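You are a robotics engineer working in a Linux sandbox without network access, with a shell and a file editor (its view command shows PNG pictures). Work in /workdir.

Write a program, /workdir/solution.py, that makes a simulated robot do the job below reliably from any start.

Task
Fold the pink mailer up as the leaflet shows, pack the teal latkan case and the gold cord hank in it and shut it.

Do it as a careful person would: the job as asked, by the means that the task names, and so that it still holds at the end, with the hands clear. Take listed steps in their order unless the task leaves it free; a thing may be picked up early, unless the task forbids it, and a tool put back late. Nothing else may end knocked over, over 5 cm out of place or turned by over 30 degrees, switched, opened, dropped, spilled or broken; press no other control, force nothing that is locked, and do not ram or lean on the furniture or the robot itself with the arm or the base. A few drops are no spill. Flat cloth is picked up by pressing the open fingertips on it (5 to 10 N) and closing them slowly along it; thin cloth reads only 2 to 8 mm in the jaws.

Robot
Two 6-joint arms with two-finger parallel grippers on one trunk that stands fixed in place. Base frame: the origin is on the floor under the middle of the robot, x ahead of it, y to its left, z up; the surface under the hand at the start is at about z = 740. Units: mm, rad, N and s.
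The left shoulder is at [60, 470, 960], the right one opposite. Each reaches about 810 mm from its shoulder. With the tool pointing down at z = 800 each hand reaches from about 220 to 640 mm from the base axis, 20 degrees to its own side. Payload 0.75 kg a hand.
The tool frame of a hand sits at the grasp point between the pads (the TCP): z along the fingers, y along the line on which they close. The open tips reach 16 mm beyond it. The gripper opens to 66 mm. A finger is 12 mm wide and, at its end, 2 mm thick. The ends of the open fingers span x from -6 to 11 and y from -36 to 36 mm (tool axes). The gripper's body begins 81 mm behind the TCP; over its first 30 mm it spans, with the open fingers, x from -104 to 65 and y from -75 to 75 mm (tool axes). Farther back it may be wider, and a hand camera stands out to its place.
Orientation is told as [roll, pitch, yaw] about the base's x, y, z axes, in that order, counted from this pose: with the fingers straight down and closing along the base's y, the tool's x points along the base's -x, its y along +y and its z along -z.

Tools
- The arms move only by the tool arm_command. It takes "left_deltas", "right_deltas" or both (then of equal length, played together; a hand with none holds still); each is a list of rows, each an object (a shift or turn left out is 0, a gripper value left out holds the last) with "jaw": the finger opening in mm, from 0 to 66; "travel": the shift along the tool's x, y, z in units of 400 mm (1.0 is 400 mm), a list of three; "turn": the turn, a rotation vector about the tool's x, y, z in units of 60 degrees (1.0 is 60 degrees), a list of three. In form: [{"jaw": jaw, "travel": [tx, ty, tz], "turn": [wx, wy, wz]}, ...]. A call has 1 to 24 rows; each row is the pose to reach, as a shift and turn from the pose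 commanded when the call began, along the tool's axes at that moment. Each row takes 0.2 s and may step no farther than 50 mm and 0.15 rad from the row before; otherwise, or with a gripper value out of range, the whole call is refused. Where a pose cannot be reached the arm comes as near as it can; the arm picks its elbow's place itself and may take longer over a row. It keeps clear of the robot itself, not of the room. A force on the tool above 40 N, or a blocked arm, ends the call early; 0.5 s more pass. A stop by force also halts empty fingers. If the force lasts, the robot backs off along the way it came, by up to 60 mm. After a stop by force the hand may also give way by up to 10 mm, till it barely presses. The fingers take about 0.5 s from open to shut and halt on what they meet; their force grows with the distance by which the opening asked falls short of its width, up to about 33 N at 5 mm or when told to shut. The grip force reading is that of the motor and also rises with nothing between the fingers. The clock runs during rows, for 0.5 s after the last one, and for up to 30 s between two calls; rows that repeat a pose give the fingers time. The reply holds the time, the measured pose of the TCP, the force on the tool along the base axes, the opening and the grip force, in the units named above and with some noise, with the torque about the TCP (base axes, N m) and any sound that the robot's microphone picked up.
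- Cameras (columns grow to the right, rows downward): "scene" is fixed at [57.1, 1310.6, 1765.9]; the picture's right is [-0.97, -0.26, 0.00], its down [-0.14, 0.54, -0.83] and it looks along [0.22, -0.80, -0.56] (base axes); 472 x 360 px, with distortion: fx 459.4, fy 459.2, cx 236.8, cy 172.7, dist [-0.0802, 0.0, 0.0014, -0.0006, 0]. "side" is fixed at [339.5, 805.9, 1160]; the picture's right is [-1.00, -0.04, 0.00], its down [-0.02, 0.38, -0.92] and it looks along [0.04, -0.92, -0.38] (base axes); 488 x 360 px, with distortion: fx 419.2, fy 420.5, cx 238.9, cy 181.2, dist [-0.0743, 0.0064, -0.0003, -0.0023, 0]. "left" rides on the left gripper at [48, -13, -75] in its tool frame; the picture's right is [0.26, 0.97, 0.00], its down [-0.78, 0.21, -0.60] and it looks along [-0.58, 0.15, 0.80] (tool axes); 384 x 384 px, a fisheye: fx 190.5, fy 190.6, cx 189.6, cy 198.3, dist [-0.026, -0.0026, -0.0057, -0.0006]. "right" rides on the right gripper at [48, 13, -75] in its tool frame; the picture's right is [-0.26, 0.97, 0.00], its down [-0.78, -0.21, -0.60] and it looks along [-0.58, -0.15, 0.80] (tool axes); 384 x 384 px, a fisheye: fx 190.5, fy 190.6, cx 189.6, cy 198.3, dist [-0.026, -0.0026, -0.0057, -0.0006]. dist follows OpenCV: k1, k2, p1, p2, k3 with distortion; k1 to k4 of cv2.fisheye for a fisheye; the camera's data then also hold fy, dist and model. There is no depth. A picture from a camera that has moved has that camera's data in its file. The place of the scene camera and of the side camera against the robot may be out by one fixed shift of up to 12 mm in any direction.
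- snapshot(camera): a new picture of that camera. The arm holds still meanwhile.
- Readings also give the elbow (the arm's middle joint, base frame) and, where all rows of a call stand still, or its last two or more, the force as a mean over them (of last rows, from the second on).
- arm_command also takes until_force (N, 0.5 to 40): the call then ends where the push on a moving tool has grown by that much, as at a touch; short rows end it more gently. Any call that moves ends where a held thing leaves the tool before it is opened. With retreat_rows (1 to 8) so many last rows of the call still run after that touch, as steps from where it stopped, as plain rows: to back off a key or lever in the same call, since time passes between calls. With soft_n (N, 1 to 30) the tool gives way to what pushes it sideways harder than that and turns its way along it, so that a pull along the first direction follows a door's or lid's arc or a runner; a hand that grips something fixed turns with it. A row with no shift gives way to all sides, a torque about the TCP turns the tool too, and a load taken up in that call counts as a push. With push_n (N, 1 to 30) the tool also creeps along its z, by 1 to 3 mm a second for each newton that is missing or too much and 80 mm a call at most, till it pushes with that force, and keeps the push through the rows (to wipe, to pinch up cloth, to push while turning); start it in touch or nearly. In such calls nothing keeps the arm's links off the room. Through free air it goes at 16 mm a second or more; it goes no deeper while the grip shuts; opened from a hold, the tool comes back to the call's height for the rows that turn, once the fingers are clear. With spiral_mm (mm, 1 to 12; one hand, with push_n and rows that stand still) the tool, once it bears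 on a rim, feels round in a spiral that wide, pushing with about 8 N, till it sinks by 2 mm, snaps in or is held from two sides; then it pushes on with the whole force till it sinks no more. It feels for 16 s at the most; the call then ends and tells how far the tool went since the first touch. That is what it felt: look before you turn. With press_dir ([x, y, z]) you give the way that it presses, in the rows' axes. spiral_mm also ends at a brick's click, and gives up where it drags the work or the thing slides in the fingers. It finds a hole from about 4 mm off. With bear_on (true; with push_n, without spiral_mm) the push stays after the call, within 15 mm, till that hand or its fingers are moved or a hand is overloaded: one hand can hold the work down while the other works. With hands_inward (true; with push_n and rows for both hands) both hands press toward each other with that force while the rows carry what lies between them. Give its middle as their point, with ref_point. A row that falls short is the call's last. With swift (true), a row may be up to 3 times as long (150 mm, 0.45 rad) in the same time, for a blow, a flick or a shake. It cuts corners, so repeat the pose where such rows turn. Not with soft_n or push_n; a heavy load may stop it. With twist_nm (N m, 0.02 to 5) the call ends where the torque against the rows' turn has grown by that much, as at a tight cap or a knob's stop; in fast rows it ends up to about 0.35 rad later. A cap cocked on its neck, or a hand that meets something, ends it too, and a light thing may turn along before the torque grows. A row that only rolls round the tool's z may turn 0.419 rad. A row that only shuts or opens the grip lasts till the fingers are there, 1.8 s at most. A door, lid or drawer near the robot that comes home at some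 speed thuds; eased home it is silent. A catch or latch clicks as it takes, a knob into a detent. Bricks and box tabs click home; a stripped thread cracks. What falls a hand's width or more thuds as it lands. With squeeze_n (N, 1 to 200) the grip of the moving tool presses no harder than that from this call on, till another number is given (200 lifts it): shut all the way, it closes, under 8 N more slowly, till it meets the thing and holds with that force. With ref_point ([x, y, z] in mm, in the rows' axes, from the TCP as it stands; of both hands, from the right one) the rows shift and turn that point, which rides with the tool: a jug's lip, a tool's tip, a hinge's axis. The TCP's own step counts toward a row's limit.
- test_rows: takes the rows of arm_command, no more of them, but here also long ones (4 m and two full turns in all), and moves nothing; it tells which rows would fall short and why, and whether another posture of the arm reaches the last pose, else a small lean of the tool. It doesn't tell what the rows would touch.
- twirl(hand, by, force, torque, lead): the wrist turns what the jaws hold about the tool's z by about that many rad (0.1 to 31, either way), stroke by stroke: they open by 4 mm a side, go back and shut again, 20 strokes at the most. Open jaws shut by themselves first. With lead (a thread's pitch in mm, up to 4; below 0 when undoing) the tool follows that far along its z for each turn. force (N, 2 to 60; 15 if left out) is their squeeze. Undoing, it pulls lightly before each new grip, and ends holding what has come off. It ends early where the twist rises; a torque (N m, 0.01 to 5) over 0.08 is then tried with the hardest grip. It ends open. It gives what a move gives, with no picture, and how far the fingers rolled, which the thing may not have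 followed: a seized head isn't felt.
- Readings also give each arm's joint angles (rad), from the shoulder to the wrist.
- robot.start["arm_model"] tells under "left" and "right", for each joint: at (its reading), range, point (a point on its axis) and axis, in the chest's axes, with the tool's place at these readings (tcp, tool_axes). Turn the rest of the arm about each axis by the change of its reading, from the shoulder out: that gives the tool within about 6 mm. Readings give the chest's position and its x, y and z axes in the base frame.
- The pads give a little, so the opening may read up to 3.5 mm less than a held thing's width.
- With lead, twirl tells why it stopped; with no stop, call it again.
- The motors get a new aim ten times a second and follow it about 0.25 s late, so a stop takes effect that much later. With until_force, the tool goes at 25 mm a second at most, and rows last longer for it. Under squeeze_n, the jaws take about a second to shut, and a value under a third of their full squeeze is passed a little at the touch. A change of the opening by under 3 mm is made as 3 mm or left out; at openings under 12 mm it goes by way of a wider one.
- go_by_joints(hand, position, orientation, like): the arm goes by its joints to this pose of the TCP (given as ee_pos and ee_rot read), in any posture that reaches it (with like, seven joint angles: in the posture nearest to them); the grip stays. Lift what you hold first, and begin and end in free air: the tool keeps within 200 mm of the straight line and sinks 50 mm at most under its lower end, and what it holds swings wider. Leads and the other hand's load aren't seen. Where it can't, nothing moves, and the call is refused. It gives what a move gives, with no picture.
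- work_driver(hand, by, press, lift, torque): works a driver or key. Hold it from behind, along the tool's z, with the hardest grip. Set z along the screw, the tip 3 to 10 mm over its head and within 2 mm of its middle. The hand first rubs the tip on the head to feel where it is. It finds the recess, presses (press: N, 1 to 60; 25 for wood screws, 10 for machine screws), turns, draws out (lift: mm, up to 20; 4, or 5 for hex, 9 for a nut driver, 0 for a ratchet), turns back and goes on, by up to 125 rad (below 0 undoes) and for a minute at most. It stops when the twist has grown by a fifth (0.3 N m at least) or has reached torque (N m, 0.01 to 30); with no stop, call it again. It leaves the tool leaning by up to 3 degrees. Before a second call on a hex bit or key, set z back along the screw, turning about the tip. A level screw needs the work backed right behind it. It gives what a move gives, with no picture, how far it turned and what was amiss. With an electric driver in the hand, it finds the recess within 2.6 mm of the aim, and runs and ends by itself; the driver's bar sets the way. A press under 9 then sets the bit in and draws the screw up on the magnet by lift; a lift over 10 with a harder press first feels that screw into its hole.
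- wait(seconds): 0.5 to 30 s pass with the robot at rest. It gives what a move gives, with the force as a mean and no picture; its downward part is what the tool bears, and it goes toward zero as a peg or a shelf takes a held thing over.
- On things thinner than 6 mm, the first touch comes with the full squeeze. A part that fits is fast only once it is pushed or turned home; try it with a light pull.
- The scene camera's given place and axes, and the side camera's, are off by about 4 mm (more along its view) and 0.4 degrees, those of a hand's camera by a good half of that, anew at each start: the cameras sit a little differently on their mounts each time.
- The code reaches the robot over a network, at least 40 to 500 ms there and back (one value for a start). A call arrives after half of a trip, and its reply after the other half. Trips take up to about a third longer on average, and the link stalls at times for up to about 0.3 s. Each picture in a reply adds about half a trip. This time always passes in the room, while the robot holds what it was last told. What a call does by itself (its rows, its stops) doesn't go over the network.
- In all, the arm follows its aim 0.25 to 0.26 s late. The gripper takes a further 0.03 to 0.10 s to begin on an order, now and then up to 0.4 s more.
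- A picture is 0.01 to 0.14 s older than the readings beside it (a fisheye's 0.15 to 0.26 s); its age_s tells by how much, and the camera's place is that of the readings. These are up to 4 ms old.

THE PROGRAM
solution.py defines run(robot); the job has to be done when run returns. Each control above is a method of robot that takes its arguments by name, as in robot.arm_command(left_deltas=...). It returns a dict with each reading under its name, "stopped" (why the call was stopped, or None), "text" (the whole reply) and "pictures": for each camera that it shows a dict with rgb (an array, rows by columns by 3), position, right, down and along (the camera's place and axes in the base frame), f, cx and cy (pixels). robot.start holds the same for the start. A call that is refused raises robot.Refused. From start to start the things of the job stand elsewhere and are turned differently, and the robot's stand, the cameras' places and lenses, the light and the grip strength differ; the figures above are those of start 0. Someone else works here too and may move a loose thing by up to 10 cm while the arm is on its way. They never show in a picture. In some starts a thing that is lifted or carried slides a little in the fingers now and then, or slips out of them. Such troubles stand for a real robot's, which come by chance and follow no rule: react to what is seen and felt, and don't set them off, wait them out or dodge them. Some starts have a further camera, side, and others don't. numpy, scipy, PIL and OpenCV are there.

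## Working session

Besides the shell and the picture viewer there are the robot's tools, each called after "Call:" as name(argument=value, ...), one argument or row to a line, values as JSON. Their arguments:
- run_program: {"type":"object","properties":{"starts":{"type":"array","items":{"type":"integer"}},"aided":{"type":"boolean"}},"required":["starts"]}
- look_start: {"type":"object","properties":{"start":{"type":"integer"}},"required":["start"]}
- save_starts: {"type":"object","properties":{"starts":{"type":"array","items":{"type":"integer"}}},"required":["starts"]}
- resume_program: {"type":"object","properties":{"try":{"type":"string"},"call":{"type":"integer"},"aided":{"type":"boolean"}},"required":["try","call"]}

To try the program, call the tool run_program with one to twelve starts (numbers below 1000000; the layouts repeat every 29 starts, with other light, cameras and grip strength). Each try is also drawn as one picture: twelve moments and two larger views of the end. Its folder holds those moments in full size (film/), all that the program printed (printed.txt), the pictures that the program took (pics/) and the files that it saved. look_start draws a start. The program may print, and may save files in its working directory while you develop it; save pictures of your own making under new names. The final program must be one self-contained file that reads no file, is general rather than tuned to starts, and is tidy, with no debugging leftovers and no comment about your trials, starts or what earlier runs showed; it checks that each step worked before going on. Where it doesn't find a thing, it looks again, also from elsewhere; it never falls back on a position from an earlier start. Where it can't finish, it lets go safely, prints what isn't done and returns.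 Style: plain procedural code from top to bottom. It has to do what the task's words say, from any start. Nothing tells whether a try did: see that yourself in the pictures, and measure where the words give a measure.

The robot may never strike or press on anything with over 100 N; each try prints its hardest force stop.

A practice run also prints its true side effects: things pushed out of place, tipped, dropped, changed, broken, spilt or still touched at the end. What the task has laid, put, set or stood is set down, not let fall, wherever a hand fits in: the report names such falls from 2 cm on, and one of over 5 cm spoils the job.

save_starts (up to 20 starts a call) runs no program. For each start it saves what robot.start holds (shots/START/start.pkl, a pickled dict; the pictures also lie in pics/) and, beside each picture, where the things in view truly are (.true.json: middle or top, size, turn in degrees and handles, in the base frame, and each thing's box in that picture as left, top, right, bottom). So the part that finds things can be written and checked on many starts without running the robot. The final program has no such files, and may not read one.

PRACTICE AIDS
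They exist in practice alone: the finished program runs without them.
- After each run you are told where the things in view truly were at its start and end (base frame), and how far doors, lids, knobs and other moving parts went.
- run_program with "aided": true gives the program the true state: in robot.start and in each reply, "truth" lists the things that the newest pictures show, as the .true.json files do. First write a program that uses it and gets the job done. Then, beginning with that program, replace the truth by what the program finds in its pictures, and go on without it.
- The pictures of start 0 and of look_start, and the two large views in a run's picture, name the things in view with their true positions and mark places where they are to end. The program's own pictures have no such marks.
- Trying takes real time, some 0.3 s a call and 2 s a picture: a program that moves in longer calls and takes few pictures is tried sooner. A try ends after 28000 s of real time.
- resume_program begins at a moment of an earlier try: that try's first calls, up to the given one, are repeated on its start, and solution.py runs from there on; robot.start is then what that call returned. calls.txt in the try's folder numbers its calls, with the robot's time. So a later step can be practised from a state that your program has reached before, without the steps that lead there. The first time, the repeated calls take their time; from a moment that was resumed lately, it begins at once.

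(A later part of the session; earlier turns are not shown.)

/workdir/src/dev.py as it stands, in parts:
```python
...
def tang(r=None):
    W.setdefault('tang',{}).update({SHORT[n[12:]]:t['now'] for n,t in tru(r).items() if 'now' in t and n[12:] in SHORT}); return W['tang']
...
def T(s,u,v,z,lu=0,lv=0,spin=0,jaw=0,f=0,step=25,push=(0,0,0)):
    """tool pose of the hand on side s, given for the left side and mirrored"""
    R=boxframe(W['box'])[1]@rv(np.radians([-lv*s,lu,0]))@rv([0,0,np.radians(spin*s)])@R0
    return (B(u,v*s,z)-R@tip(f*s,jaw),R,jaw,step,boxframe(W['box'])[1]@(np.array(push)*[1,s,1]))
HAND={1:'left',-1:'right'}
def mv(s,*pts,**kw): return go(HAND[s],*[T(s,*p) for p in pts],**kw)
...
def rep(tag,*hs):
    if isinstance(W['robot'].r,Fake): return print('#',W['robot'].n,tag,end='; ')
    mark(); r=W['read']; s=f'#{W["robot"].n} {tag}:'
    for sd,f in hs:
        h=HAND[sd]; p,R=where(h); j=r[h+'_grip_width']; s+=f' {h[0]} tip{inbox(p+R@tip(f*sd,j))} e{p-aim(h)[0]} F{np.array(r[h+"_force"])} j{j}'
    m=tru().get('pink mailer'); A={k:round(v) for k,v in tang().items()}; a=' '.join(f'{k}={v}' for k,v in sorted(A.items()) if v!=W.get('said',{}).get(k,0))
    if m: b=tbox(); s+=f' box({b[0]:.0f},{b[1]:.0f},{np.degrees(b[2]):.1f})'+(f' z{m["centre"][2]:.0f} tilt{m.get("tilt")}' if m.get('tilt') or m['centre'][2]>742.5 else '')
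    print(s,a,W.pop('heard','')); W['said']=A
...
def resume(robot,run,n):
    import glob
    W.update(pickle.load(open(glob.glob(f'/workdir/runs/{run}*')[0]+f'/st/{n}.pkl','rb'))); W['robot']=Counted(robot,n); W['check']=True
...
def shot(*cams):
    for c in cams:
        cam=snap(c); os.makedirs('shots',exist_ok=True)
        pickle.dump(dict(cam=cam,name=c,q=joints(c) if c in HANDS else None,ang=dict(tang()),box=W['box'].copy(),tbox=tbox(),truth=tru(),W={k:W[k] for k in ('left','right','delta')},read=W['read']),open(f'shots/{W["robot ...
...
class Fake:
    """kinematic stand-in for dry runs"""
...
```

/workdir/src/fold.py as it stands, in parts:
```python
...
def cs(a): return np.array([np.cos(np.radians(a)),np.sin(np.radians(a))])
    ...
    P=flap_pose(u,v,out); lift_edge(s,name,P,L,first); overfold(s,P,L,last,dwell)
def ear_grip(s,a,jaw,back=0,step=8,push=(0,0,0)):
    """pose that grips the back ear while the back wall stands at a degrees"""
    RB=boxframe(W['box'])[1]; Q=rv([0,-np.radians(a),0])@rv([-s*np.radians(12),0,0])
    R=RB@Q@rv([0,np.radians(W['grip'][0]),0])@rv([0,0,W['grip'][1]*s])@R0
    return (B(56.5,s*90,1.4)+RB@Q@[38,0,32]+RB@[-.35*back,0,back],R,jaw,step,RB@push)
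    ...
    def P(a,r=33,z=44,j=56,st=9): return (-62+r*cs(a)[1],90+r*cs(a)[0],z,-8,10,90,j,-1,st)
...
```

```bash
cd /workdir && cat src/model.py src/calib.py && cat dry.py show.py film.py util.py && ls runs | tail -50 && ls start0 start0/pics
```

```text
import numpy as np, cv2
from kin import rv, Rot
HALF=1.3
def build():
    P={}
    def add(n,par,piv,ax,poly): P[n]=dict(parent=par,pivot=np.array([*piv,0.]),axis=np.array([*ax,0.]),poly=np.array([[u,v,0.] for u,v in poly]))
    def sym(h): return h+[(u,-v) for u,v in h[::-1]]
    add('base',None,(0,0),(0,1),sym([(-56.5,93.3),(56.5,93.3)]))
    add('front','base',(-56.5,0),(0,1),sym([(-109,3),(-112,8),(-118.5,10.5),(-118.5,90),(-56.5,90)]))
    add('back','base',(56.5,0),(0,-1),sym([(56.5,90),(119.4,90)]))
    add('lid','back',(119.4,0),(0,-1),sym([(119.4,82),(229,82)]))
    add('tuck','lid',(229,0),(0,-1),sym([(229,77),(266,77),(276,74.3),(283,67),(285.5,57)]))
    for s,k in ((1,'L'),(-1,'R')):
        def side(n,par,v,poly): add(n+k,par if par in P else par+k,(0,s*v),(s,0),[(a,s*b) for a,b in poly])
        side('fear','front',90,[(-60,90),(-117,90),(-117,116),(-102,141),(-60,141)])
        side('bear','back',90,[(60,90),(118,90),(118,116),(102.5,141),(60,141)])
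        side('outer','base',93.3,[(-56.5,93.3),(56.5,93.3),(56.5,156.3),(-56.5,156.3)])
        side('top','outer',156.3,[(-53.5,156.3),(53.5,156.3),(53.5,163.2),(-53.5,163.2)])
        side('inner','top',163.2,[(-53.5,163.2),(53.5,163.2),(51,223),(-51,223)])
        side('wing','lid',82,[(123.5,82),(221.5,82),(204,135),(170,135),(153,125),(139,113),(129,99)])
    return P
PANELS=build()
def frames(ang):
    F={}
    for n,p in PANELS.items():
        if p['parent'] is None: F[n]=(np.eye(3),np.zeros(3)); continue
        R,t=F[p['parent']]; Q=rv(p['axis']*np.radians(ang.get(n,0.)))
        F[n]=(R@Q,t+R@(p['pivot']-Q@p['pivot']))
    return F
def lens(cam,X):
    x,y,z=X[...,0],X[...,1],X[...,2]; k=cam['dist']
    if cam['model']=='fisheye':
        r=np.hypot(x,y)+1e-9; th=np.minimum(np.arctan2(r,z),1.45); t2=th*th
        s=th*(1+t2*(k[0]+t2*(k[1]+t2*(k[2]+t2*k[3]))))/r; a,b=x*s,y*s
    else:
        z=np.maximum(z,1e-3); a,b=x/z,y/z; r2=np.minimum(a*a+b*b,1.5); g=1+r2*(k[0]+r2*(k[1]+r2*k[4]))
        a,b=a*g+2*k[2]*a*b+k[3]*(r2+2*a*a), b*g+k[2]*(r2+2*b*b)+2*k[3]*a*b
    return np.stack([cam['f']*a+cam['cx'],cam['fy']*b+cam['cy']],-1)
def campose(cam): return np.array(cam['position'],float), Rot.from_matrix(np.array([cam['right'],cam['down'],cam['along']]).T).as_matrix()
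def outline(step=5):
    X=[];N=[]
    for n,p in PANELS.items():
        Q=p['poly']; sg=np.sign(np.cross(Q,np.roll(Q,-1,0))[:,2].sum())
        for a,b in zip(Q,np.roll(Q,-1,0)):
            L=np.linalg.norm(b-a); k=max(1,int(L/step)); nn=sg*np.cross((b-a)/L,[0,0,1])
            for i in range(k):
                x=a+(b-a)*(i+.5)/k
                if not any(cv2.pointPolygonTest(o['poly'][:,:2].astype(np.float32),tuple((x+nn*d)[:2]),False)>=0 for o in PANELS.values() for d in (1,4.5)):
                    X.append(x);N.append(nn)
    return np.array(X),np.array(N)
OX,ON=outline()
def samp(img,p): return cv2.remap(img,p[...,0].astype(np.float32),p[...,1].astype(np.float32),cv2.INTER_LINEAR)
def fitflat(cam,c,R,ranges=(24,16,10,6,4,3,3)):
    """camera pose (c,R) in box frame"""
    im=cv2.GaussianBlur(cam['rgb'].astype(np.float32),(0,0),.7)
    pk=(im[...,0]*.6+im[...,2]*.4-im[...,1]); br=im.max(2)
    X=OX+[0,0,HALF]
    for W in ranges:
        f=lambda c,R,X:lens(cam,(X-c)@R)
        p=f(c,R,X); t=f(c,R,X+np.cross(ON,[0,0,1]))-p; n=np.c_[t[:,1],-t[:,0]]; n/=np.linalg.norm(n,axis=1,keepdims=True)
        n*=np.sign(((f(c,R,X+ON)-p)*n).sum(1))[:,None]
        s=np.arange(-W-3,W+3.01,.5); Q=p[:,None]+s[:,None]*n[:,None]
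        a=samp(pk,Q); b=samp(br,Q)
        g=(a[:,:-4]-a[:,4:])/(b[:,:-4]+b[:,4:]+1)*2
        g=g[:,4:-4]; ok=(np.minimum(b[:,:-12],b[:,12:])>55)&(b[:,12:]>.6*b[:,:-12]); g=g*ok
        i=np.clip(g.argmax(1),1,g.shape[1]-2); r=np.arange(len(i)); g0,g1,g2=g[r,i-1],g[r,i],g[r,i+1]
        d=-W+.5*(i+np.clip(.5*(g0-g2)/np.minimum(g0-2*g1+g2,-1e-6),-1,1)); use=(g1>.06)&(g0>0)&(g2>0)
        tg=((p*n).sum(1)+d)[use]; Xu=X[use]; nu=n[use]
        for it in range(4):
            res=lambda c,R:(f(c,R,Xu)*nu).sum(1)-tg
            e=res(c,R); J=np.array([res(c+v[:3],rv(v[3:]/200)@R)-e for v in np.eye(6)*.1]).T/.1
            w=1/(1+(e/(W/6))**2); H=J.T@(J*w[:,None])+np.eye(6)*(.002*W); dx=-np.linalg.solve(H,J.T@(w*e))
            c=c+dx[:3];R=rv(dx[3:]/200)@R
    return c,R,np.median(np.abs(e)),(np.abs(e)<1).sum()
from motion import *
from model import *
from scipy.optimize import least_squares
def finger_edges(jaw):
    X=[];T=[]
    for sg in (1,-1):
        for a,b,t0,t1,n,o in (((-1.5,0,17),(-25.7,6.8,-49),.06,.9,14,1),((8,0,17),(-1.5,0,17),.3,.7,4,1),((8,2.4,17),(17.45,21.7,-29),.1,.6,10,-1)):
            a,b=[(np.array(p)+[0,jaw/2,0])*[1,sg,1] for p in (a,b)]
            for t in np.linspace(t0,t1,n): X.append(a+(b-a)*t);T.append((b-a)/np.linalg.norm(b-a)*sg*o)
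    return np.array(X),np.array(T)
def fit_mount(h,cams,jaws):
    a=W[h]; c0,Rc=a['given']; x=np.zeros(6)
    for Wd in (12,8,5,3,3):
        f=lambda x,cam,X:lens(cam,(X-c0-x[:3])@rv(x[3:]/200)@Rc); obs=[]
        for cam,j in zip(cams,jaws):
            X,T=finger_edges(j); p=f(x,cam,X); t=f(x,cam,X+T)-p; n=np.c_[t[:,1],-t[:,0]]; n/=np.linalg.norm(n,axis=1,keepdims=True)
            im=cv2.GaussianBlur(cam['rgb'].max(2).astype(np.float32),(0,0),.6); s=np.arange(-Wd-1,Wd+1.01,.25); b=samp(im,p[:,None]+s[:,None]*n[:,None])
            g=(b[:,:-8]-b[:,8:])*(b[:,8:]<80); u=g.max(1)>35
            obs.append((cam,X[u],n[u],((p*n).sum(1)-Wd+g.argmax(1)*.25)[u]))
        r=least_squares(lambda x:np.concatenate([((f(x,cam,X)*n).sum(1)-tg)/.5 for cam,X,n,tg in obs]+[x/[2,2,2,.6,.6,.6]]),x,loss='soft_l1'); x=r.x
    a['mount']=(c0+x[:3],rv(x[3:]/200).T@Rc); return x
def eye(h,q,off=None):
    p,R=fk(W[h],q+(W[h]['off'] if off is None else off)); c,Rc=W[h]['mount']; return p+R@c,R@Rc
def boxframe(b): return np.array([b[0],b[1],b[3]]),rv([0,0,b[2]])
def flat_edges(cam,c,R,Wd):
    im=cv2.GaussianBlur(cam['rgb'].astype(np.float32),(0,0),.7)
    pk=(im[...,0]*.6+im[...,2]*.4-im[...,1]); br=im.max(2); X=OX+[0,0,HALF]
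    f=lambda X:lens(cam,(X-c)@R)
    p=f(X); t=f(X+np.cross(ON,[0,0,1]))-p; n=np.c_[t[:,1],-t[:,0]]; n/=np.linalg.norm(n,axis=1,keepdims=True)
    n*=np.sign(((f(X+ON)-p)*n).sum(1))[:,None]
    s=np.arange(-Wd-3,Wd+3.01,.5); Q=p[:,None]+s[:,None]*n[:,None]; a=samp(pk,Q); b=samp(br,Q)
    g=((a[:,:-4]-a[:,4:])/(b[:,:-4]+b[:,4:]+1)*2)[:,4:-4]*((np.minimum(b[:,:-12],b[:,12:])>55)&(b[:,12:]>.6*b[:,:-12]))
    i=np.clip(g.argmax(1),1,g.shape[1]-2); r=np.arange(len(i)); g0,g1,g2=g[r,i-1],g[r,i],g[r,i+1]
    d=-Wd+.5*(i+np.clip(.5*(g0-g2)/np.minimum(g0-2*g1+g2,-1e-6),-1,1)); u=(g1>.06)&(g0>0)&(g2>0)
    return X[u],n[u],((p*n).sum(1)+d)[u]
def bundle(views,b):
    x=np.r_[np.zeros(12),b[0],b[1],b[2]*200,741.3,np.zeros(6)]
    def cp(x,h,q):
        k=HANDS.index(h); c,R=eye(h,q,x[6*k:6*k+6]/200); B,RB=boxframe(x[12:16]/[1,1,200,1]); c=c+R@x[16+3*k:19+3*k]; return RB.T@(c-B),RB.T@R
    x0=x.copy(); sig=np.r_[[6]*12,30,30,30,2,[1]*6]
    for Wd in (24,16,10,6,4,3):
        obs=[flat_edges(cam,*cp(x,h,q),Wd) for h,q,cam in views]
        def res(x):
            o=[]
            for (h,q,cam),(X,n,tg) in zip(views,obs): c,R=cp(x,h,q); o.append((lens(cam,(X-c)@R)*n).sum(1)-tg)
            return np.concatenate(o)
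        for it in range(3):
            e=res(x); J=np.array([res(x+v)-e for v in np.eye(len(x))*.05]).T/.05; w=1/(1+(e/(Wd/5))**2)/(Wd/2)**2
            x=x-np.linalg.solve(J.T@(J*w[:,None])+np.diag(sig**-2.),J.T@(w*e)+(x-x0)/sig**2)
    for k,h in enumerate(HANDS): W[h]['off']=x[6*k:6*k+6]/200
    W['box']=x[12:16]/[1,1,200,1]
    print('bundle',np.degrees(x[:12]/200).round(2),x[12:].round(1),np.median(np.abs(e)).round(2),len(e))
def calibrate(b):
    views=[]
    for h in HANDS:
        a=W[h]; c,Rc=campose(W['robot'].start['pictures'][h]); p,R=fk(a,a['at']); a['given']=(R.T@(c-p),R.T@Rc)
    for x,y,z,e in ((330,130,900,(-10,10,0)),(380,120,850,(-15,15,-40)),(300,130,860,(-5,-10,30)),(360,130,830,(0,0,-50))):
        both(*[[([x,b[1]*.5+s*y,z],deg(s*e[0],e[1],s*e[2]),66)] for s in (1,-1)])
        for h in HANDS: views.append((h,joints(h),snap(h)))
    for h in HANDS: print(h,'mount',fit_mount(h,[v[2] for v in views if v[0]==h],[66]*4).round(1))
    bundle(views,b)
import sys,os; sys.path.insert(0,'/workdir'); sys.path.insert(0,'/workdir/src')
os.makedirs('/tmp/dry',exist_ok=True); os.chdir('/tmp/dry')
import dev,solution
solution.run(dev.Fake(None))
import sys,glob
from util import *
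run=glob.glob(f'/workdir/runs/{sys.argv[1]}*')[0]; fs=sorted(glob.glob(run+'/pics/*.png'))
sel=sys.argv[2]; k=float(sys.argv[3]) if len(sys.argv)>3 else 1.25
if ':' in sel: a,b=sel.split(':'); fs=fs[int(a) if a else None:int(b) if b else None]
else: fs=[f for n in sel.split(',') for f in fs if os.path.basename(f).startswith(n.zfill(3)+'_') or os.path.basename(f)==n+'.png']
ims=[]
for f in fs:
    im=np.array(Image.open(f).convert('RGB')); im=(255*(im/255.)**.8).astype(np.uint8)
    x=max(0,(im.shape[1]-384)//2); c=np.zeros((384,384,3),np.uint8); im=im[:384,x:x+384]; c[:im.shape[0],:im.shape[1]]=im; c=up(c,k)
    cv2.putText(c,os.path.basename(f)[:-4],(3,14),0,.5,(255,255,0),1); ims.append(c)
n=min(len(ims),int(1950/(384*k))); ims+=[ims[0]*0]*(-len(ims)%n)
save('/workdir/v/m.png',np.vstack([np.hstack(ims[i:i+n]) for i in range(0,len(ims),n)]))
import sys,glob
from util import *
run=glob.glob(f'/workdir/runs/{sys.argv[1]}*')[0]; fs=sorted(glob.glob(run+'/film/*.png')); ims=[]
sel=[int(x) for x in sys.argv[2].split(',')] if len(sys.argv)>2 else range(len(fs))
for i in sel:
    f=fs[i]; im=np.array(Image.open(f).convert('RGB')); h,w=im.shape[:2]; im=up(im[int(h*.25):int(h*.72),int(w*.3):int(w*.72)],480/(w*.42)); im=(255*(im/255.)**.8).astype(np.uint8)
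    cv2.putText(im,os.path.basename(f)[:-4],(3,14),0,.5,(255,255,0),1); ims.append(im)
n=min(4,len(ims)); ims+=[ims[0]*0]*(-len(ims)%n)
save('/workdir/v/m.png',np.vstack([np.hstack(ims[i:i+n]) for i in range(0,len(ims),n)]))
import pickle, json, numpy as np, cv2, glob, os
from PIL import Image
def load(s): return pickle.load(open(f'/workdir/shots/{s}/start.pkl','rb'))
def truth(s):
    T={}
    for f in glob.glob(f'/workdir/shots/{s}/pics/*.true.json'):
        for t in json.load(open(f))['things']: T[t['name']]=t
    return T
def up(img,k): return cv2.resize(img,None,fx=k,fy=k,interpolation=cv2.INTER_CUBIC)
def save(n,img): Image.fromarray(img).save(n)

def project(cam, P):
    P=np.asarray(P,float); d=P-np.asarray(cam['position'])
    x=d@np.asarray(cam['right']); y=d@np.asarray(cam['down']); z=d@np.asarray(cam['along'])
    k=cam['dist']
    if cam['model']=='fisheye':
        r=np.hypot(x,y)+1e-9; th=np.arctan2(r,z); t2=th*th
        s=th*(1+t2*(k[0]+t2*(k[1]+t2*(k[2]+t2*k[3]))))/r
        s=np.where(th>1.35,1e3,s)
        a,b=x*s,y*s
    else:
        z=np.maximum(z,1e-3); a,b=x/z,y/z; r2=np.minimum(a*a+b*b,1.5); g=1+r2*(k[0]+r2*(k[1]+r2*k[4]))
        a,b=a*g+2*k[2]*a*b+k[3]*(r2+2*a*a), b*g+k[2]*(r2+2*b*b)+2*k[3]*a*b
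    return np.stack([cam['f']*a+cam['cx'],cam['fy']*b+cam['cy']],-1)
def rays(cam,px):
    px=np.asarray(px,float).reshape(-1,1,2)
    K=np.array([[cam['f'],0,cam['cx']],[0,cam['fy'],cam['cy']],[0,0,1]])
    if cam['model']=='fisheye': n=cv2.fisheye.undistortPoints(px,K,np.asarray(cam['dist'],float))
    else: n=cv2.undistortPoints(px,K,np.asarray(cam['dist'],float))
    n=n.reshape(-1,2)
    d=n[:,:1]*np.asarray(cam['right'])+n[:,1:]*np.asarray(cam['down'])+np.asarray(cam['along'])
    return d/np.linalg.norm(d,axis=1,keepdims=True)
def onplane(cam,px,z):
    d=rays(cam,px); o=np.asarray(cam['position']); return o+d*((z-o[2])/d[:,2:])
def ortho(cam,o,ex,ey,w,h):
    X,Y=np.meshgrid(np.arange(w),np.arange(h))
    P=np.asarray(o)+X[...,None]*np.asarray(ex)+Y[...,None]*np.asarray(ey)
    p=project(cam,P).astype(np.float32)
    return cv2.remap(cam['rgb'],p[...,0],p[...,1],cv2.INTER_CUBIC)
def loadpic(path):
    c=json.load(open(path[:-4]+'.json')); c['rgb']=np.array(Image.open(path).convert('RGB')); return c
003_start0
004_start18
005_start18
006_start18
007_start18
008_start18
009_start18
010_start18
011_start18
012_start0
013_start18
014_start18
015_start18
016_start18
017_start18
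018_start18
019_start18
020_start18
021_start18
022_start18
023_start18
024_start18
025_start18
026_start18
027_start18
028_start18
029_start18
030_start18
031_start18
032_start18
033_start18
034_start18
035_start18
036_start18
037_start18
038_start18
039_start18
040_start18
start0:
pics

start0/pics:
000_left.json
000_left.png
000_right.json
000_right.png
000_scene.json
000_scene.png
000_side.json
000_side.png
```

View /workdir/start0/pics/000_scene.png

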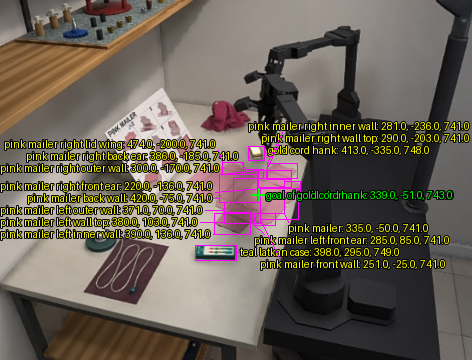

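```bash
cd /workdir && cat > solution.py <<'E'
import sys; sys.path.insert(0,'/workdir/src')
from fold import *
def run(robot):
    resume(robot,'039',162); s=1; P=wall_pose
    mv(s,P(-2,42,-10,0,f=0),P(-2,43,-4,13,f=0),P(-2,43,0,13,f=0)); rep('open',(s,-1))
    def Q(u,z,lu,lv,spin,jaw,F=(0,0)): return (u,85.4+5*np.sin(np.radians(spin)),z,lu,lv,spin,jaw,-1,6,(0,*F))
    for a in ((-26,42,-16,-4,-15,26),(-20,42,-20,-8,-35,42),(-14,42,-25,-12,-55,56),(-11,42,-29,-15,-70,62),(-11,42,-29,-16,-79,62)):
        mv(s,Q(*a,(3,0))); rep('spin',(s,-1),(s,1))
    shot('side')
    for z,F in ((37,0),(34,10),(33,20),(32,30),(31,38)):
        mv(s,Q(-11,z,-29,-16,-79,62,(4,-F))); rep('press',(s,-1),(s,1))
        if W.get('clicks',0): break
    shot('side')
E
python3 dry.py | grep -E "near|Error"
```

```text
   near at #163 of 7 rows: {'hands rail': (11, 0)}
   near at #167 of 3 rows: {'hands rail': (2, 2)}
   near at #168 of 2 rows: {'hands rail': (-12, 1)}
   near at #170 of 1 rows: {'hands rail': (-15, 0)}
   near at #171 of 2 rows: {'hands rail': (-13, 0)}
   near at #172 of 2 rows: {'hands rail': (-12, 0)}
   near at #173 of 2 rows: {'hands rail': (-11, 0)}
   near at #174 of 2 rows: {'hands rail': (-10, 0)}
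```

```bash
cd /workdir && sed -i 's/def ear_grip(s,a,jaw,back=0,step=8,push=(0,0,0)):/def ear_grip(s,a,jaw,back=0,step=8,push=(0,0,0),tilt=12):/; s/rv(\[-s\*np.radians(12),0,0\])/rv([-s*np.radians(tilt),0,0])/' src/fold.py && cat > solution.py <<'E'
import sys; sys.path.insert(0,'/workdir/src')
from fold import *
def run(robot):
    resume(robot,'039',162); s=1; P=wall_pose
    go('right',*[ear_grip(-1,92,0,push=(0,0,-8),tilt=t) for t in (18,24,30)])
    mv(s,P(-2,42,-10,0,f=0),P(-2,43,-4,13,f=0),P(-2,43,0,13,f=0)); rep('open',(s,-1))
    def Q(u,z,lu,lv,spin,jaw,F=(0,0)): return (u,85.4+5*np.sin(np.radians(spin)),z,lu,lv,spin,jaw,-1,6,(0,*F))
    for a in ((-26,42,-16,-4,-15,26),(-20,42,-20,-8,-35,42),(-14,42,-25,-12,-55,56),(-11,42,-29,-15,-70,62),(-11,42,-29,-16,-79,62)):
        mv(s,Q(*a,(1,0))); rep('spin',(s,-1),(s,1))
    shot('side')
    for z,F in ((37,0),(34,10),(33,20),(32,30),(31,38)):
        mv(s,Q(-11,z,-29,-16,-79,62,(0,-F))); rep('press',(s,-1),(s,1))
        if W.get('clicks',0): break
    shot('side')
E
python3 dry.py | grep -E "near|Error"
```

```text
   near at #163 of 6 rows: {'hands rail': (9, 0), 'r fing-fearR': (0, 0)}
   near at #169 of 2 rows: {'hands rail': (5, 1)}
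   near at #171 of 1 rows: {'hands rail': (3, 0)}
   near at #172 of 2 rows: {'hands rail': (3, 0)}
   near at #173 of 2 rows: {'hands rail': (3, 0)}
   near at #174 of 2 rows: {'hands rail': (3, 0)}
   near at #175 of 2 rows: {'hands rail': (3, 0)}
```

Call:
resume_program(
  try="039_start18",
  call=162,
  aided=true,
)

```text
start 18: the program ran to its end; ended at 630 s after 14 calls; force stops 0; side effects: order box right back ear is still touched; order box left inner is still touched; order box front is still touched; picture: runs/041_start18/film.png
truly, at the start (base frame, mm): pink mailer middle [314.0, 49.0, 741.0], turned -91.0 degrees; teal latkan case middle [396.0, 345.0, 749.0], turned 25.0 degrees; pink mailer inside top [318.0, 49.0, 743.0], turned -91.0 degrees; gold cord hank middle [410.0, -287.0, 748.0], turned -156.0 degrees; pink mailer left back ear middle [404.0, 162.0, 741.0], turned to 0.0 degrees (shut 90.0, open 0.0); pink mailer left outer wall middle [317.0, 174.0, 741.0], turned to -0.0 degrees (shut 90.0, open 0.0); pink mailer left wall top middle [318.0, 209.0, 741.0], turned to 0.0 degrees (shut 90.0, open 0.0); pink mailer left inner wall middle [319.0, 243.0, 741.0], turned to 0.0 degrees (shut 90.0, open 0.0); pink mailer left lid wing middle [492.0, 150.0, 741.0], turned to 0.0 degrees (shut 90.0, open 0.0); pink mailer back wall middle [402.0, 47.0, 741.0], turned to -0.0 degrees (shut 90.0, open 0.0); pink mailer left front ear middle [231.0, 166.0, 741.0], turned to -0.0 degrees (shut 90.0, open 0.0); pink mailer lid middle [489.0, 45.0, 741.0], turned to -0.0 degrees (shut 90.0, open 0.0); pink mailer right outer wall middle [311.0, -76.0, 741.0], turned to -0.0 degrees (shut 90.0, open 0.0); pink mailer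 right wall top middle [310.0, -111.0, 741.0], turned to 0.0 degrees (shut 90.0, open 0.0); pink mailer right front ear middle [225.0, -64.0, 741.0], turned to -0.0 degrees (shut 90.0, open 0.0); pink mailer right inner wall middle [309.0, -145.0, 741.0], turned to 0.0 degrees (shut 90.0, open 0.0)
truly, at the end (base frame, mm): pink mailer middle [378.0, 5.0, 748.0], turned -99.0 degrees; teal latkan case middle [396.0, 345.0, 749.0], turned 25.0 degrees; pink mailer inside top [382.0, 4.0, 749.0], turned -99.0 degrees; gold cord hank middle [410.0, -287.0, 748.0], turned -156.0 degrees; pink mailer right back ear middle [400.0, -105.0, 785.0], turned to 53.0 degrees (shut 90.0, open 0.0); pink mailer left inner wall middle [386.0, 82.0, 787.0], turned to 113.1 degrees (shut 90.0, open 0.0); pink mailer left wall top middle [386.0, 97.0, 813.0], turned to 43.6 degrees (shut 90.0, open 0.0); pink mailer left outer wall middle [390.0, 98.0, 779.0], turned to 89.5 degrees (shut 90.0, open 0.0); pink mailer left front ear middle [352.0, 101.0, 778.0], turned to 89.3 degrees (shut 90.0, open 0.0); pink mailer right outer wall middle [359.0, -118.0, 748.0], turned to 1.3 degrees (shut 90.0, open 0.0); pink mailer left back ear middle [425.0, 89.0, 785.0], turned to 89.4 degrees (shut 90.0, open 0.0); pink mailer right wall top middle [353.0, -153.0, 749.0], turned to 0.1 degrees (shut 90.0, open 0.0); pink mailer right front ear middle [323.0, -80.0, 778.0], turned to 84.5 degrees (shut 90.0, open 0.0); pink mailer right lid wing middle [426.0, -109.0, 872.0], turned to 0.0 degrees (shut 90.0, open 0.0); pink mailer front wall middle [314.0, 15.0, 771.0], turned to 78.7 degrees (shut 90.0, open 0.0); pink mailer back wall middle [436.0, -4.0, 785.0], turned to 79.9 degrees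 (shut 90.0, open 0.0)
truly, parts that move: pink mailer left back ear turns from 90 (shut) to 0 (open) degrees: 0 at the start, 0 to 90 on the way, 89.4 at the end; pink mailer left outer wall turns from 90 (shut) to 0 (open) degrees: -0 at the start, -0 to 90.4 on the way, 89.5 at the end; pink mailer left wall top turns from 90 (shut) to 0 (open) degrees: 0 at the start, 0 to 60.7 on the way, 43.6 at the end; pink mailer left inner wall turns from 90 (shut) to 0 (open) degrees: 0 at the start, 0 to 121.4 on the way, 113.1 at the end; pink mailer left lid wing turns from 90 (shut) to 0 (open) degrees: 0 at the start, 0 to 0 on the way, 0 at the end; pink mailer back wall turns from 90 (shut) to 0 (open) degrees: -0 at the start, -0 to 85.5 on the way, 79.9 at the end; pink mailer left front ear turns from 90 (shut) to 0 (open) degrees: -0 at the start, -0 to 90 on the way, 89.3 at the end; pink mailer lid turns from 90 (shut) to 0 (open) degrees: -0 at the start, -0 to -0 on the way, -0 at the end

   near at #163 of 6 rows: {'hands rail': (9, 0), 'r fing-fearR': (0, 0)}
#164 open: l tip[-29.   82.2  47.1] e[ 0.9 -3.   4. ] F[ 3.  -5.7 -2.3] j11.7 box(363,-1,-1.0) z746 tilt4 bearR=62 fearR=84 innerL=121 topL=50 
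#165 spin: l tip[-23.3  77.9  53.3] e[ 2.4 -5.8 11.1] F[-1.4  1.2  1.4] j26.1 l tip[-16.9 103.1  56.5] e[ 2.4 -5.8 11.1] F[-1.4  1.2  1.4] j26.1 box(367,0,-3.0) z746 tilt4 bearL=89 bearR=60 fearL=89 innerL=107 outerL=88 topL=44 
#166 spin: l tip[-17.6  76.5  52.8] e[ 2.1 -5.6 10.7] F[-2.6  2.6  1.7] j42.3 l tip[  4.4 110.3  65.5] e[ 2.1 -5.6 10.7] F[-2.6  2.6  1.7] j42.3 box(371,2,-5.0) z746 tilt3 bearR=57 topL=41 
#167 spin: l tip[-11.8  75.9  51.3] e[ 1.8 -5.   9.3] F[-1.9  3.2  1. ] j56.1 l tip[ 28.2 105.7  77.1] e[ 1.8 -5.   9.3] F[-1.9  3.2  1. ] j56.1 box(376,3,-8.0) z746 tilt3 bearR=55 innerL=102 topL=42 
#168 spin: l tip[-8.6 76.  51.1] e[ 1.8 -4.3  9.4] F[-3.   4.3  2.2] j62.1 l tip[40.6 93.2 84.9] e[ 1.8 -4.3  9.4] F[-3.   4.3  2.2] j62.1 box(379,4,-10.0) z746 tilt3 bearR=53 innerL=101 outerL=87 

   near at #169 of 2 rows: {'hands rail': (5, 1)}
#169 spin: l tip[-9.6 75.6 51.3] e[ 1.  -4.4  9.6] F[-2.1  3.8  1.5] j62.1 l tip[42.6 83.3 84.1] e[ 1.  -4.4  9.6] F[-2.1  3.8  1.5] j62.1 box(379,4,-10.0) z746 tilt4 innerL=100 

   near at #171 of 1 rows: {'hands rail': (3, 0)}
#171 press: l tip[-8.2 70.8 48.1] e[ 2.1 -9.  11.6] F[-1.   1.2  1.3] j62.1 l tip[43.9 78.4 81.1] e[ 2.1 -9.  11.6] F[-1.   1.2  1.3] j62.1 box(379,4,-10.0) z746 tilt4 innerL=99 topL=41 

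   near at #172 of 2 rows: {'hands rail': (3, 0)}
#172 press: l tip[-12.9  75.6  38.9] e[-2.3 -4.5  4.9] F[ 2.  -4.6  9.9] j61.5 l tip[39.1 82.9 70.9] e[-2.3 -4.5  4.9] F[ 2.  -4.6  9.9] j61.5 box(378,4,-9.6) z746 tilt4 back=82 innerL=112 outerL=89 topL=43 

   near at #173 of 2 rows: {'hands rail': (3, 0)}
#173 press: l tip[-14.1  74.4  37.2] e[-3.8 -5.9  3.8] F[ 1.8 -6.1 17.6] j60.6 l tip[37.4 80.9 68.5] e[-3.8 -5.9  3.8] F[ 1.8 -6.1 17.6] j60.6 box(378,4,-9.3) z747 tilt5 back=80 front=80 

   near at #174 of 2 rows: {'hands rail': (3, 0)}
#174 press: l tip[-15.8  74.2  35.9] e[-5.7 -6.3  3.3] F[ 2.2 -8.3 25.7] j60.0 l tip[35.4 80.1 66.6] e[-5.7 -6.3  3.3] F[ 2.2 -8.3 25.7] j60.0 box(378,5,-9.2) z747 tilt6 bearR=54 front=79 outerR=1 

   near at #175 of 2 rows: {'hands rail': (3, 0)}
#175 press: l tip[-16.1  74.1  35.5] e[-6.1 -6.4  3.8] F[ 3.2 -8.4 32.8] j59.7 l tip[34.9 80.  66. ] e[-6.1 -6.4  3.8] F[ 3.2 -8.4 32.8] j59.7 box(378,5,-9.0) z747 tilt6 bearR=53 innerL=113
```

```bash
cd /workdir
cat > /tmp/k1.py <<'E'
import sys,os; sys.path.insert(0,'/workdir/src'); os.chdir('/tmp/dry')
from fold import *
resume(Fake(None),'039',162); print(W['box'],tang())
a=W['right']; print(a['rng'].round(2))
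for sp in (-179,-135,-90,0,90):
  for lv in (20,30,40):
    for lu in (-10,-20):
        q=a['q'].copy()
        for s_ in np.linspace(-179,sp,12):
            p,R=T(-1,5,-83,22,lu,lv,s_,0,0)[:2]; q,e=ik(a,p,R,q)
        print(sp,lv,lu,np.round(q,2).tolist(),round(e,4))
E
python3 /tmp/k1.py; cat runs/035_start18/printed.txt | cut -c1-200
```

```text
[360.    2.8  -0.  743.2] {'bearL': 90.0, 'outerL': 90.4, 'topR': 0.1, 'bearR': 78.6, 'outerR': 0.2, 'topL': 60.7, 'innerR': 0.0, 'innerL': 118.9, 'back': 85.5, 'wingL': 0.0, 'fearL': 90.0, 'wingR': 0.0, 'fearR': 99.5, 'front': 81.8, 'lid': -0.8}
[[-3.   3. ]
 [-1.8  1.2]
 [ 0.   3.1]
 [-3.   3. ]
 [-1.8  2.2]
 [-3.   3. ]]
-179 20 -10 [1.07, 0.94, 1.05, 0.01, 0.75, -2.04] 0.0
-179 20 -20 [1.13, 0.91, 1.16, -0.29, 0.63, -1.78] 0.0
-179 30 -10 [1.04, 0.87, 1.26, 0.22, 0.47, -2.23] 0.0
-179 30 -20 [1.1, 0.85, 1.35, -0.25, 0.33, -1.79] 0.0
-179 40 -10 [1.0, 0.84, 1.41, 0.81, 0.27, -2.82] 0.0
-179 40 -20 [1.07, 0.82, 1.49, 0.27, 0.05, -2.3] 0.0
-135 20 -10 [1.07, 0.95, 1.04, 0.01, 0.76, -1.27] 0.0
-135 20 -20 [1.13, 0.91, 1.15, -0.29, 0.63, -1.01] 0.0
-135 30 -10 [1.04, 0.87, 1.25, 0.21, 0.48, -1.46] 0.0
-135 30 -20 [1.1, 0.85, 1.34, -0.25, 0.34, -1.03] 0.0
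-135 40 -10 [1.0, 0.84, 1.41, 0.79, 0.28, -2.03] 0.0
-135 40 -20 [1.07, 0.82, 1.48, 0.23, 0.06, -1.49] 0.0
-90 20 -10 [1.07, 0.95, 1.03, 0.01, 0.77, -0.49] 0.0
-90 20 -20 [1.13, 0.92, 1.14, -0.29, 0.64, -0.23] 0.0
-90 30 -10 [1.03, 0.88, 1.24, 0.21, 0.49, -0.68] 0.0
-90 30 -20 [1.1, 0.85, 1.33, -0.24, 0.34, -0.25] 0.0
-90 40 -10 [1.0, 0.84, 1.4, 0.78, 0.28, -1.23] 0.0
-90 40 -20 [1.06, 0.82, 1.48, 0.24, 0.06, -0.72] 0.0
0 20 -10 [1.06, 0.95, 1.03, 0.01, 0.77, 1.07] 0.0
0 20 -20 [1.12, 0.91, 1.15, -0.28, 0.63, 1.33] 0.0
0 30 -10 [1.03, 0.88, 1.25, 0.23, 0.49, 0.88] 0.0
0 30 -20 [1.09, 0.85, 1.34, -0.23, 0.34, 1.3] 0.0
0 40 -10 [0.99, 0.85, 1.4, 0.8, 0.28, 0.31] 0.0
0 40 -20 [1.06, 0.82, 1.48, 0.36, 0.06, 0.73] 0.0
90 20 -10 [1.06, 0.94, 1.06, 0.01, 0.75, 2.65] 0.0
90 20 -20 [1.12, 0.9, 1.17, -0.29, 0.62, 2.91] 0.0
90 30 -10 [1.03, 0.87, 1.27, 0.23, 0.47, 2.45] 0.0
90 30 -20 [1.09, 0.84, 1.36, -0.24, 0.32, 2.89] 0.0
90 40 -10 [1.0, 0.84, 1.42, 0.83, 0.27, 1.85] 0.0
90 40 -20 [1.06, 0.82, 1.49, 0.42, 0.05, 2.24] 0.0
#162 lean53: l tip[-19.7  94.4  35.4] e[0.4 1.3 2. ] F[ 6.2 -1.6 11.1] j28.5 box(362,-4,-3.0) bearL=91 fearL=89 fearR=99 innerL=92 outerL=89 topL=64 
   grip 12.2 {'outerL': 88.6, 'topL': 63.5, 'innerL': 91.8}
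#164 lean50: l tip[-19.8  94.5  35.9] e[0.1 0.7 3.2] F[ 0.8  6.1 20.7] j26.4 box(362,-4,-3.0) innerL=90 topL=69 
   grip 17.1 {'outerL': 88.7, 'topL': 69.3, 'innerL': 89.9}
#166 lean45: l tip[-19.3  94.1  36.6] e[ 0.5 -0.2  4. ] F[-2.5  8.7 23.6] j24.3 box(362,-4,-3.0) bearL=90 innerL=89 topL=77 
   grip 23.7 {'outerL': 88.9, 'topL': 76.6, 'innerL': 89.1}
#168 lean39: l tip[-19.4  93.9  37.5] e[ 0.4 -0.5  4.9] F[-0.5  8.2 24.3] j21.6 box(362,-4,-3.0) bearL=89 innerL=88 topL=80 
   grip 29.1 {'outerL': 89.0, 'topL': 80.1, 'innerL': 88.4}

   near at #169 of 2 rows: {'l q4': (0.21, 1)}
#170 lean32: l tip[-17.6  94.3  38.7] e[ 2.1 -1.   6.2] F[-0.2  8.3 20.9] j19.2 box(362,-4,-3.0)  
   grip 28.9 {'outerL': 89.0, 'topL': 80.5, 'innerL': 87.9}

   near at #171 of 2 rows: {'l q4': (0.19, 0)}
#172 lean22: l tip[-17.8  93.8  39.7] e[2.1 0.2 7.1] F[-0.8  9.5 21.2] j18.3 box(362,-4,-3.0) topL=81  [171: left hand out of reach, approached as far as the arm can: row 1 (row 1: the arm can't take 
   grip 26.6 {'outerL': 89.0, 'topL': 80.7, 'innerL': 87.6}
#174 lean12: l tip[-17.3  91.2  41.4] e[ 2.2 -3.2  8.3] F[-3.7  5.4 20.4] j14.7 box(362,-4,-3.0)  
   grip 30.2 {'outerL': 89.0, 'topL': 80.7, 'innerL': 87.6}
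#176 lean3: l tip[-17.3  91.1  42.2] e[ 2.2 -4.9  8.8] F[-0.6  0.1 13.1] j12.9 box(362,-4,-3.0) topL=80 
   grip 30.5 {'outerL': 89.0, 'topL': 80.3, 'innerL': 88.1}
#178 lean-3: l tip[-17.7  91.1  41.6] e[ 1.8 -5.   7.7] F[-1.2  0.3 13.4] j12.9 box(362,-4,-3.0) innerL=89 
   grip 30.1 {'outerL': 89.0, 'topL': 79.7, 'innerL': 89.2}
```

```bash
cd /workdir && cat > solution.py <<'E'
import sys; sys.path.insert(0,'/workdir/src')
from fold import *
def run(robot):
    resume(robot,'029',156); s=1; P=wall_pose; o=HAND[-s]
    gap=lambda l:6.2*cs(l)[0]+37*cs(l)[1]-.1*(37*cs(l)[0]-6*cs(l)[1])
    mv(s,P(-1,27,0,16),*[P(-1,34,l,gap(l)+8) for l in (6,14,24,34,44,54)]); rep('back',(s,1))
    mv(s,P(-1,35,56,30,(-3,-10))); rep('touch',(s,1))
    mv(s,*[P(-1,34,lv,j,(-6,-F)) for lv,j,F in ((53,26,16),(50,24,18))]); rep('press',(s,1))
    go(o,ear_grip(-s,92,0),ear_grip(-s,92,30),ear_grip(-s,92,30)); go(o,ear_grip(-s,92,30,60,20)); rep('released',(s,1))
    N=lambda v,z,F=0,st=15:(5,-v,z,-10,22,-179,0,0,st,(0,-F,0))
    mv(-s,N(-60,100),N(30,100),N(35,26),N(55,22,0,8),N(78,20,3,5),N(83,20,6,5)); rep('nudged',(-s,0)); shot('side')
    for lv,j,F in ((50,22,24),(47,20,28),(45,19,32),(40,16,32)):
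        mv(s,P(-1,34,lv,j,(-6,-F))); rep('press',(s,1))
        if W.get('clicks',0): break
    shot('side')
E
python3 dry.py | grep -E "near|Error"
```

```text
   near at #160 of 4 rows: {'r fing-fearR': (-4, 2)}
   near at #162 of 29 rows: {'hands rail': (5, 28), 'r fing-innerL': (-1, 28)}
   near at #165 of 2 rows: {'hands rail': (6, 1)}
   near at #166 of 1 rows: {'hands rail': (1, 0)}
   near at #167 of 1 rows: {'hands rail': (0, 0)}
   near at #168 of 1 rows: {'hands rail': (-5, 0)}
```

Call:
resume_program(
  try="029_start18",
  call=156,
  aided=true,
)

```text
start 18: the program ran to its end; ended at 609 s after 16 calls; force stops 0; side effects: order box is still touched; order box left inner is still touched; picture: runs/042_start18/film.png
truly, at the start (base frame, mm): pink mailer middle [314.0, 49.0, 741.0], turned -91.0 degrees; teal latkan case middle [396.0, 345.0, 749.0], turned 25.0 degrees; pink mailer inside top [318.0, 49.0, 743.0], turned -91.0 degrees; gold cord hank middle [410.0, -287.0, 748.0], turned -156.0 degrees; pink mailer left back ear middle [404.0, 162.0, 741.0], turned to 0.0 degrees (shut 90.0, open 0.0); pink mailer left outer wall middle [317.0, 174.0, 741.0], turned to -0.0 degrees (shut 90.0, open 0.0); pink mailer left wall top middle [318.0, 209.0, 741.0], turned to 0.0 degrees (shut 90.0, open 0.0); pink mailer left inner wall middle [319.0, 243.0, 741.0], turned to 0.0 degrees (shut 90.0, open 0.0); pink mailer left lid wing middle [492.0, 150.0, 741.0], turned to 0.0 degrees (shut 90.0, open 0.0); pink mailer back wall middle [402.0, 47.0, 741.0], turned to -0.0 degrees (shut 90.0, open 0.0); pink mailer left front ear middle [231.0, 166.0, 741.0], turned to -0.0 degrees (shut 90.0, open 0.0); pink mailer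 lid middle [489.0, 45.0, 741.0], turned to -0.0 degrees (shut 90.0, open 0.0); pink mailer right outer wall middle [311.0, -76.0, 741.0], turned to -0.0 degrees (shut 90.0, open 0.0); pink mailer right wall top middle [310.0, -111.0, 741.0], turned to 0.0 degrees (shut 90.0, open 0.0); pink mailer right front ear middle [225.0, -64.0, 741.0], turned to -0.0 degrees (shut 90.0, open 0.0); pink mailer right inner wall middle [309.0, -145.0, 741.0], turned to 0.0 degrees (shut 90.0, open 0.0)
truly, at the end (base frame, mm): pink mailer middle [366.0, 13.0, 784.0], turned -92.0 degrees; teal latkan case middle [396.0, 345.0, 749.0], turned 25.0 degrees; pink mailer inside top [370.0, 13.0, 786.0], turned -92.0 degrees; gold cord hank middle [410.0, -287.0, 748.0], turned -156.0 degrees; pink mailer left front ear middle [334.0, 109.0, 773.0], turned to 89.8 degrees (shut 90.0, open 0.0); pink mailer left outer wall middle [370.0, 110.0, 770.0], turned to 90.4 degrees (shut 90.0, open 0.0); pink mailer left inner wall middle [370.0, 105.0, 777.0], turned to 122.5 degrees (shut 90.0, open 0.0); pink mailer left wall top middle [371.0, 123.0, 801.0], turned to 52.6 degrees (shut 90.0, open 0.0); pink mailer left back ear middle [407.0, 107.0, 773.0], turned to 89.8 degrees (shut 90.0, open 0.0); pink mailer back wall middle [429.0, 25.0, 812.0], turned to 80.6 degrees (shut 90.0, open 0.0); pink mailer front wall middle [306.0, 29.0, 812.0], turned to 81.2 degrees (shut 90.0, open 0.0); pink mailer left lid wing middle [450.0, 157.0, 839.0], turned to -1.5 degrees (shut 90.0, open 0.0); pink mailer lid middle [445.0, 63.0, 888.0], turned to -1.1 degrees (shut 90.0, open 0.0); pink mailer right front ear middle [327.0, -47.0, 854.0], turned to 99.2 degrees (shut 90.0, open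 0.0); pink mailer right back ear middle [400.0, -55.0, 857.0], turned to 83.6 degrees (shut 90.0, open 0.0); pink mailer right outer wall middle [362.0, -98.0, 841.0], turned to -0.9 degrees (shut 90.0, open 0.0)
truly, parts that move: pink mailer left back ear turns from 90 (shut) to 0 (open) degrees: 0 at the start, 0 to 90 on the way, 89.8 at the end; pink mailer left outer wall turns from 90 (shut) to 0 (open) degrees: -0 at the start, -0 to 90.5 on the way, 90.4 at the end; pink mailer left wall top turns from 90 (shut) to 0 (open) degrees: 0 at the start, 0 to 55.8 on the way, 52.6 at the end; pink mailer left inner wall turns from 90 (shut) to 0 (open) degrees: 0 at the start, 0 to 123.4 on the way, 122.5 at the end; pink mailer left lid wing turns from 90 (shut) to 0 (open) degrees: 0 at the start, -2.1 to 0 on the way, -1.5 at the end; pink mailer back wall turns from 90 (shut) to 0 (open) degrees: -0 at the start, -0 to 85.8 on the way, 80.6 at the end; pink mailer left front ear turns from 90 (shut) to 0 (open) degrees: -0 at the start, -0 to 90 on the way, 89.8 at the end; pink mailer lid turns from 90 (shut) to 0 (open) degrees: -0 at the start, -1.3 to -0 on the way, -1.1 at the end
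#157 back: l tip[-28.9  94.8  31.3] e[ 1.2  2.  -2.2] F[ 0.3 -0.3  2.5] j41.1 box(361,-4,-2.0) back=86 bearR=80 fearL=89 innerL=79 outerL=87 topL=29 
#158 touch: l tip[-29.9  92.9  34.5] e[ 0.2  0.5 -0.3] F[ 3.1 -0.8 10.1] j30.3 box(360,-5,-1.0) bearR=81 innerL=102 topL=34 
#159 press: l tip[-29.2  92.5  35.4] e[ 0.8 -0.8  2.7] F[-1.8 10.3 16.8] j27.3 box(360,-5,-1.0) innerL=103 outerL=88 topL=46 

   near at #160 of 4 rows: {'r fing-fearR': (-4, 2)}
#161 released: l tip[-30.   90.4  36.2] e[-0.3 -2.6  3.1] F[0.  2.8 9.2] j26.4 box(355,-9,-4.0) z744 tilt2 back=80 bearL=89 bearR=83 front=81 innerL=102 outerL=89 topL=48 

   near at #162 of 29 rows: {'hands rail': (5, 28)}
STOPPED stopped in row 14 (left hand): the held thing left the tool; the commanded pose is now the measured one
STOPPED stopped in row 2 (left hand): the held thing left the tool; the commanded pose is now the measured one
#165 nudged: r tip[10.  78.5 15.1] e[ 4.8 -4.4 -4.8] F[ 3.5 -7.6  0.6] j0.0 box(374,-2,2.3) z760 tilt11 bearL=90 fearL=90 innerL=120 outerL=90 outerR=-1 topL=52 

   near at #167 of 2 rows: {'hands rail': (6, 1)}
STOPPED stopped in row 2 (left hand): the held thing left the tool; the commanded pose is now the measured one
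#168 press: l tip[-39.2 104.6  18.1] e[ -8.2  11.8 -15.9] F[0.7 5.5 3. ] j21.3 box(366,10,3.5) z786 tilt29 back=81 bearR=84 innerL=121 wingL=-2 

   near at #169 of 1 rows: {'hands rail': (1, 0)}
#169 press: l tip[-33.5 107.1  15.9] e[ -2.5  14.1 -18.1] F[ 0.1 12.7  0.4] j19.5 box(367,12,1.3) z785 tilt28 innerL=119 topL=49 

   near at #170 of 1 rows: {'hands rail': (0, 0)}
#170 press: l tip[-32.6 109.2  16.1] e[ -1.5  15.8 -17.4] F[-0.6 18.7  4.2] j19.8 box(366,12,-0.2) z783 tilt27 innerL=121 

   near at #171 of 1 rows: {'hands rail': (-5, 0)}
#171 press: l tip[-27.4 115.9  17.9] e[  3.7  22.1 -15.3] F[-4.3 32.4 10.1] j18.3 box(365,13,-2.1) z785 tilt28 innerL=123 topL=51
```

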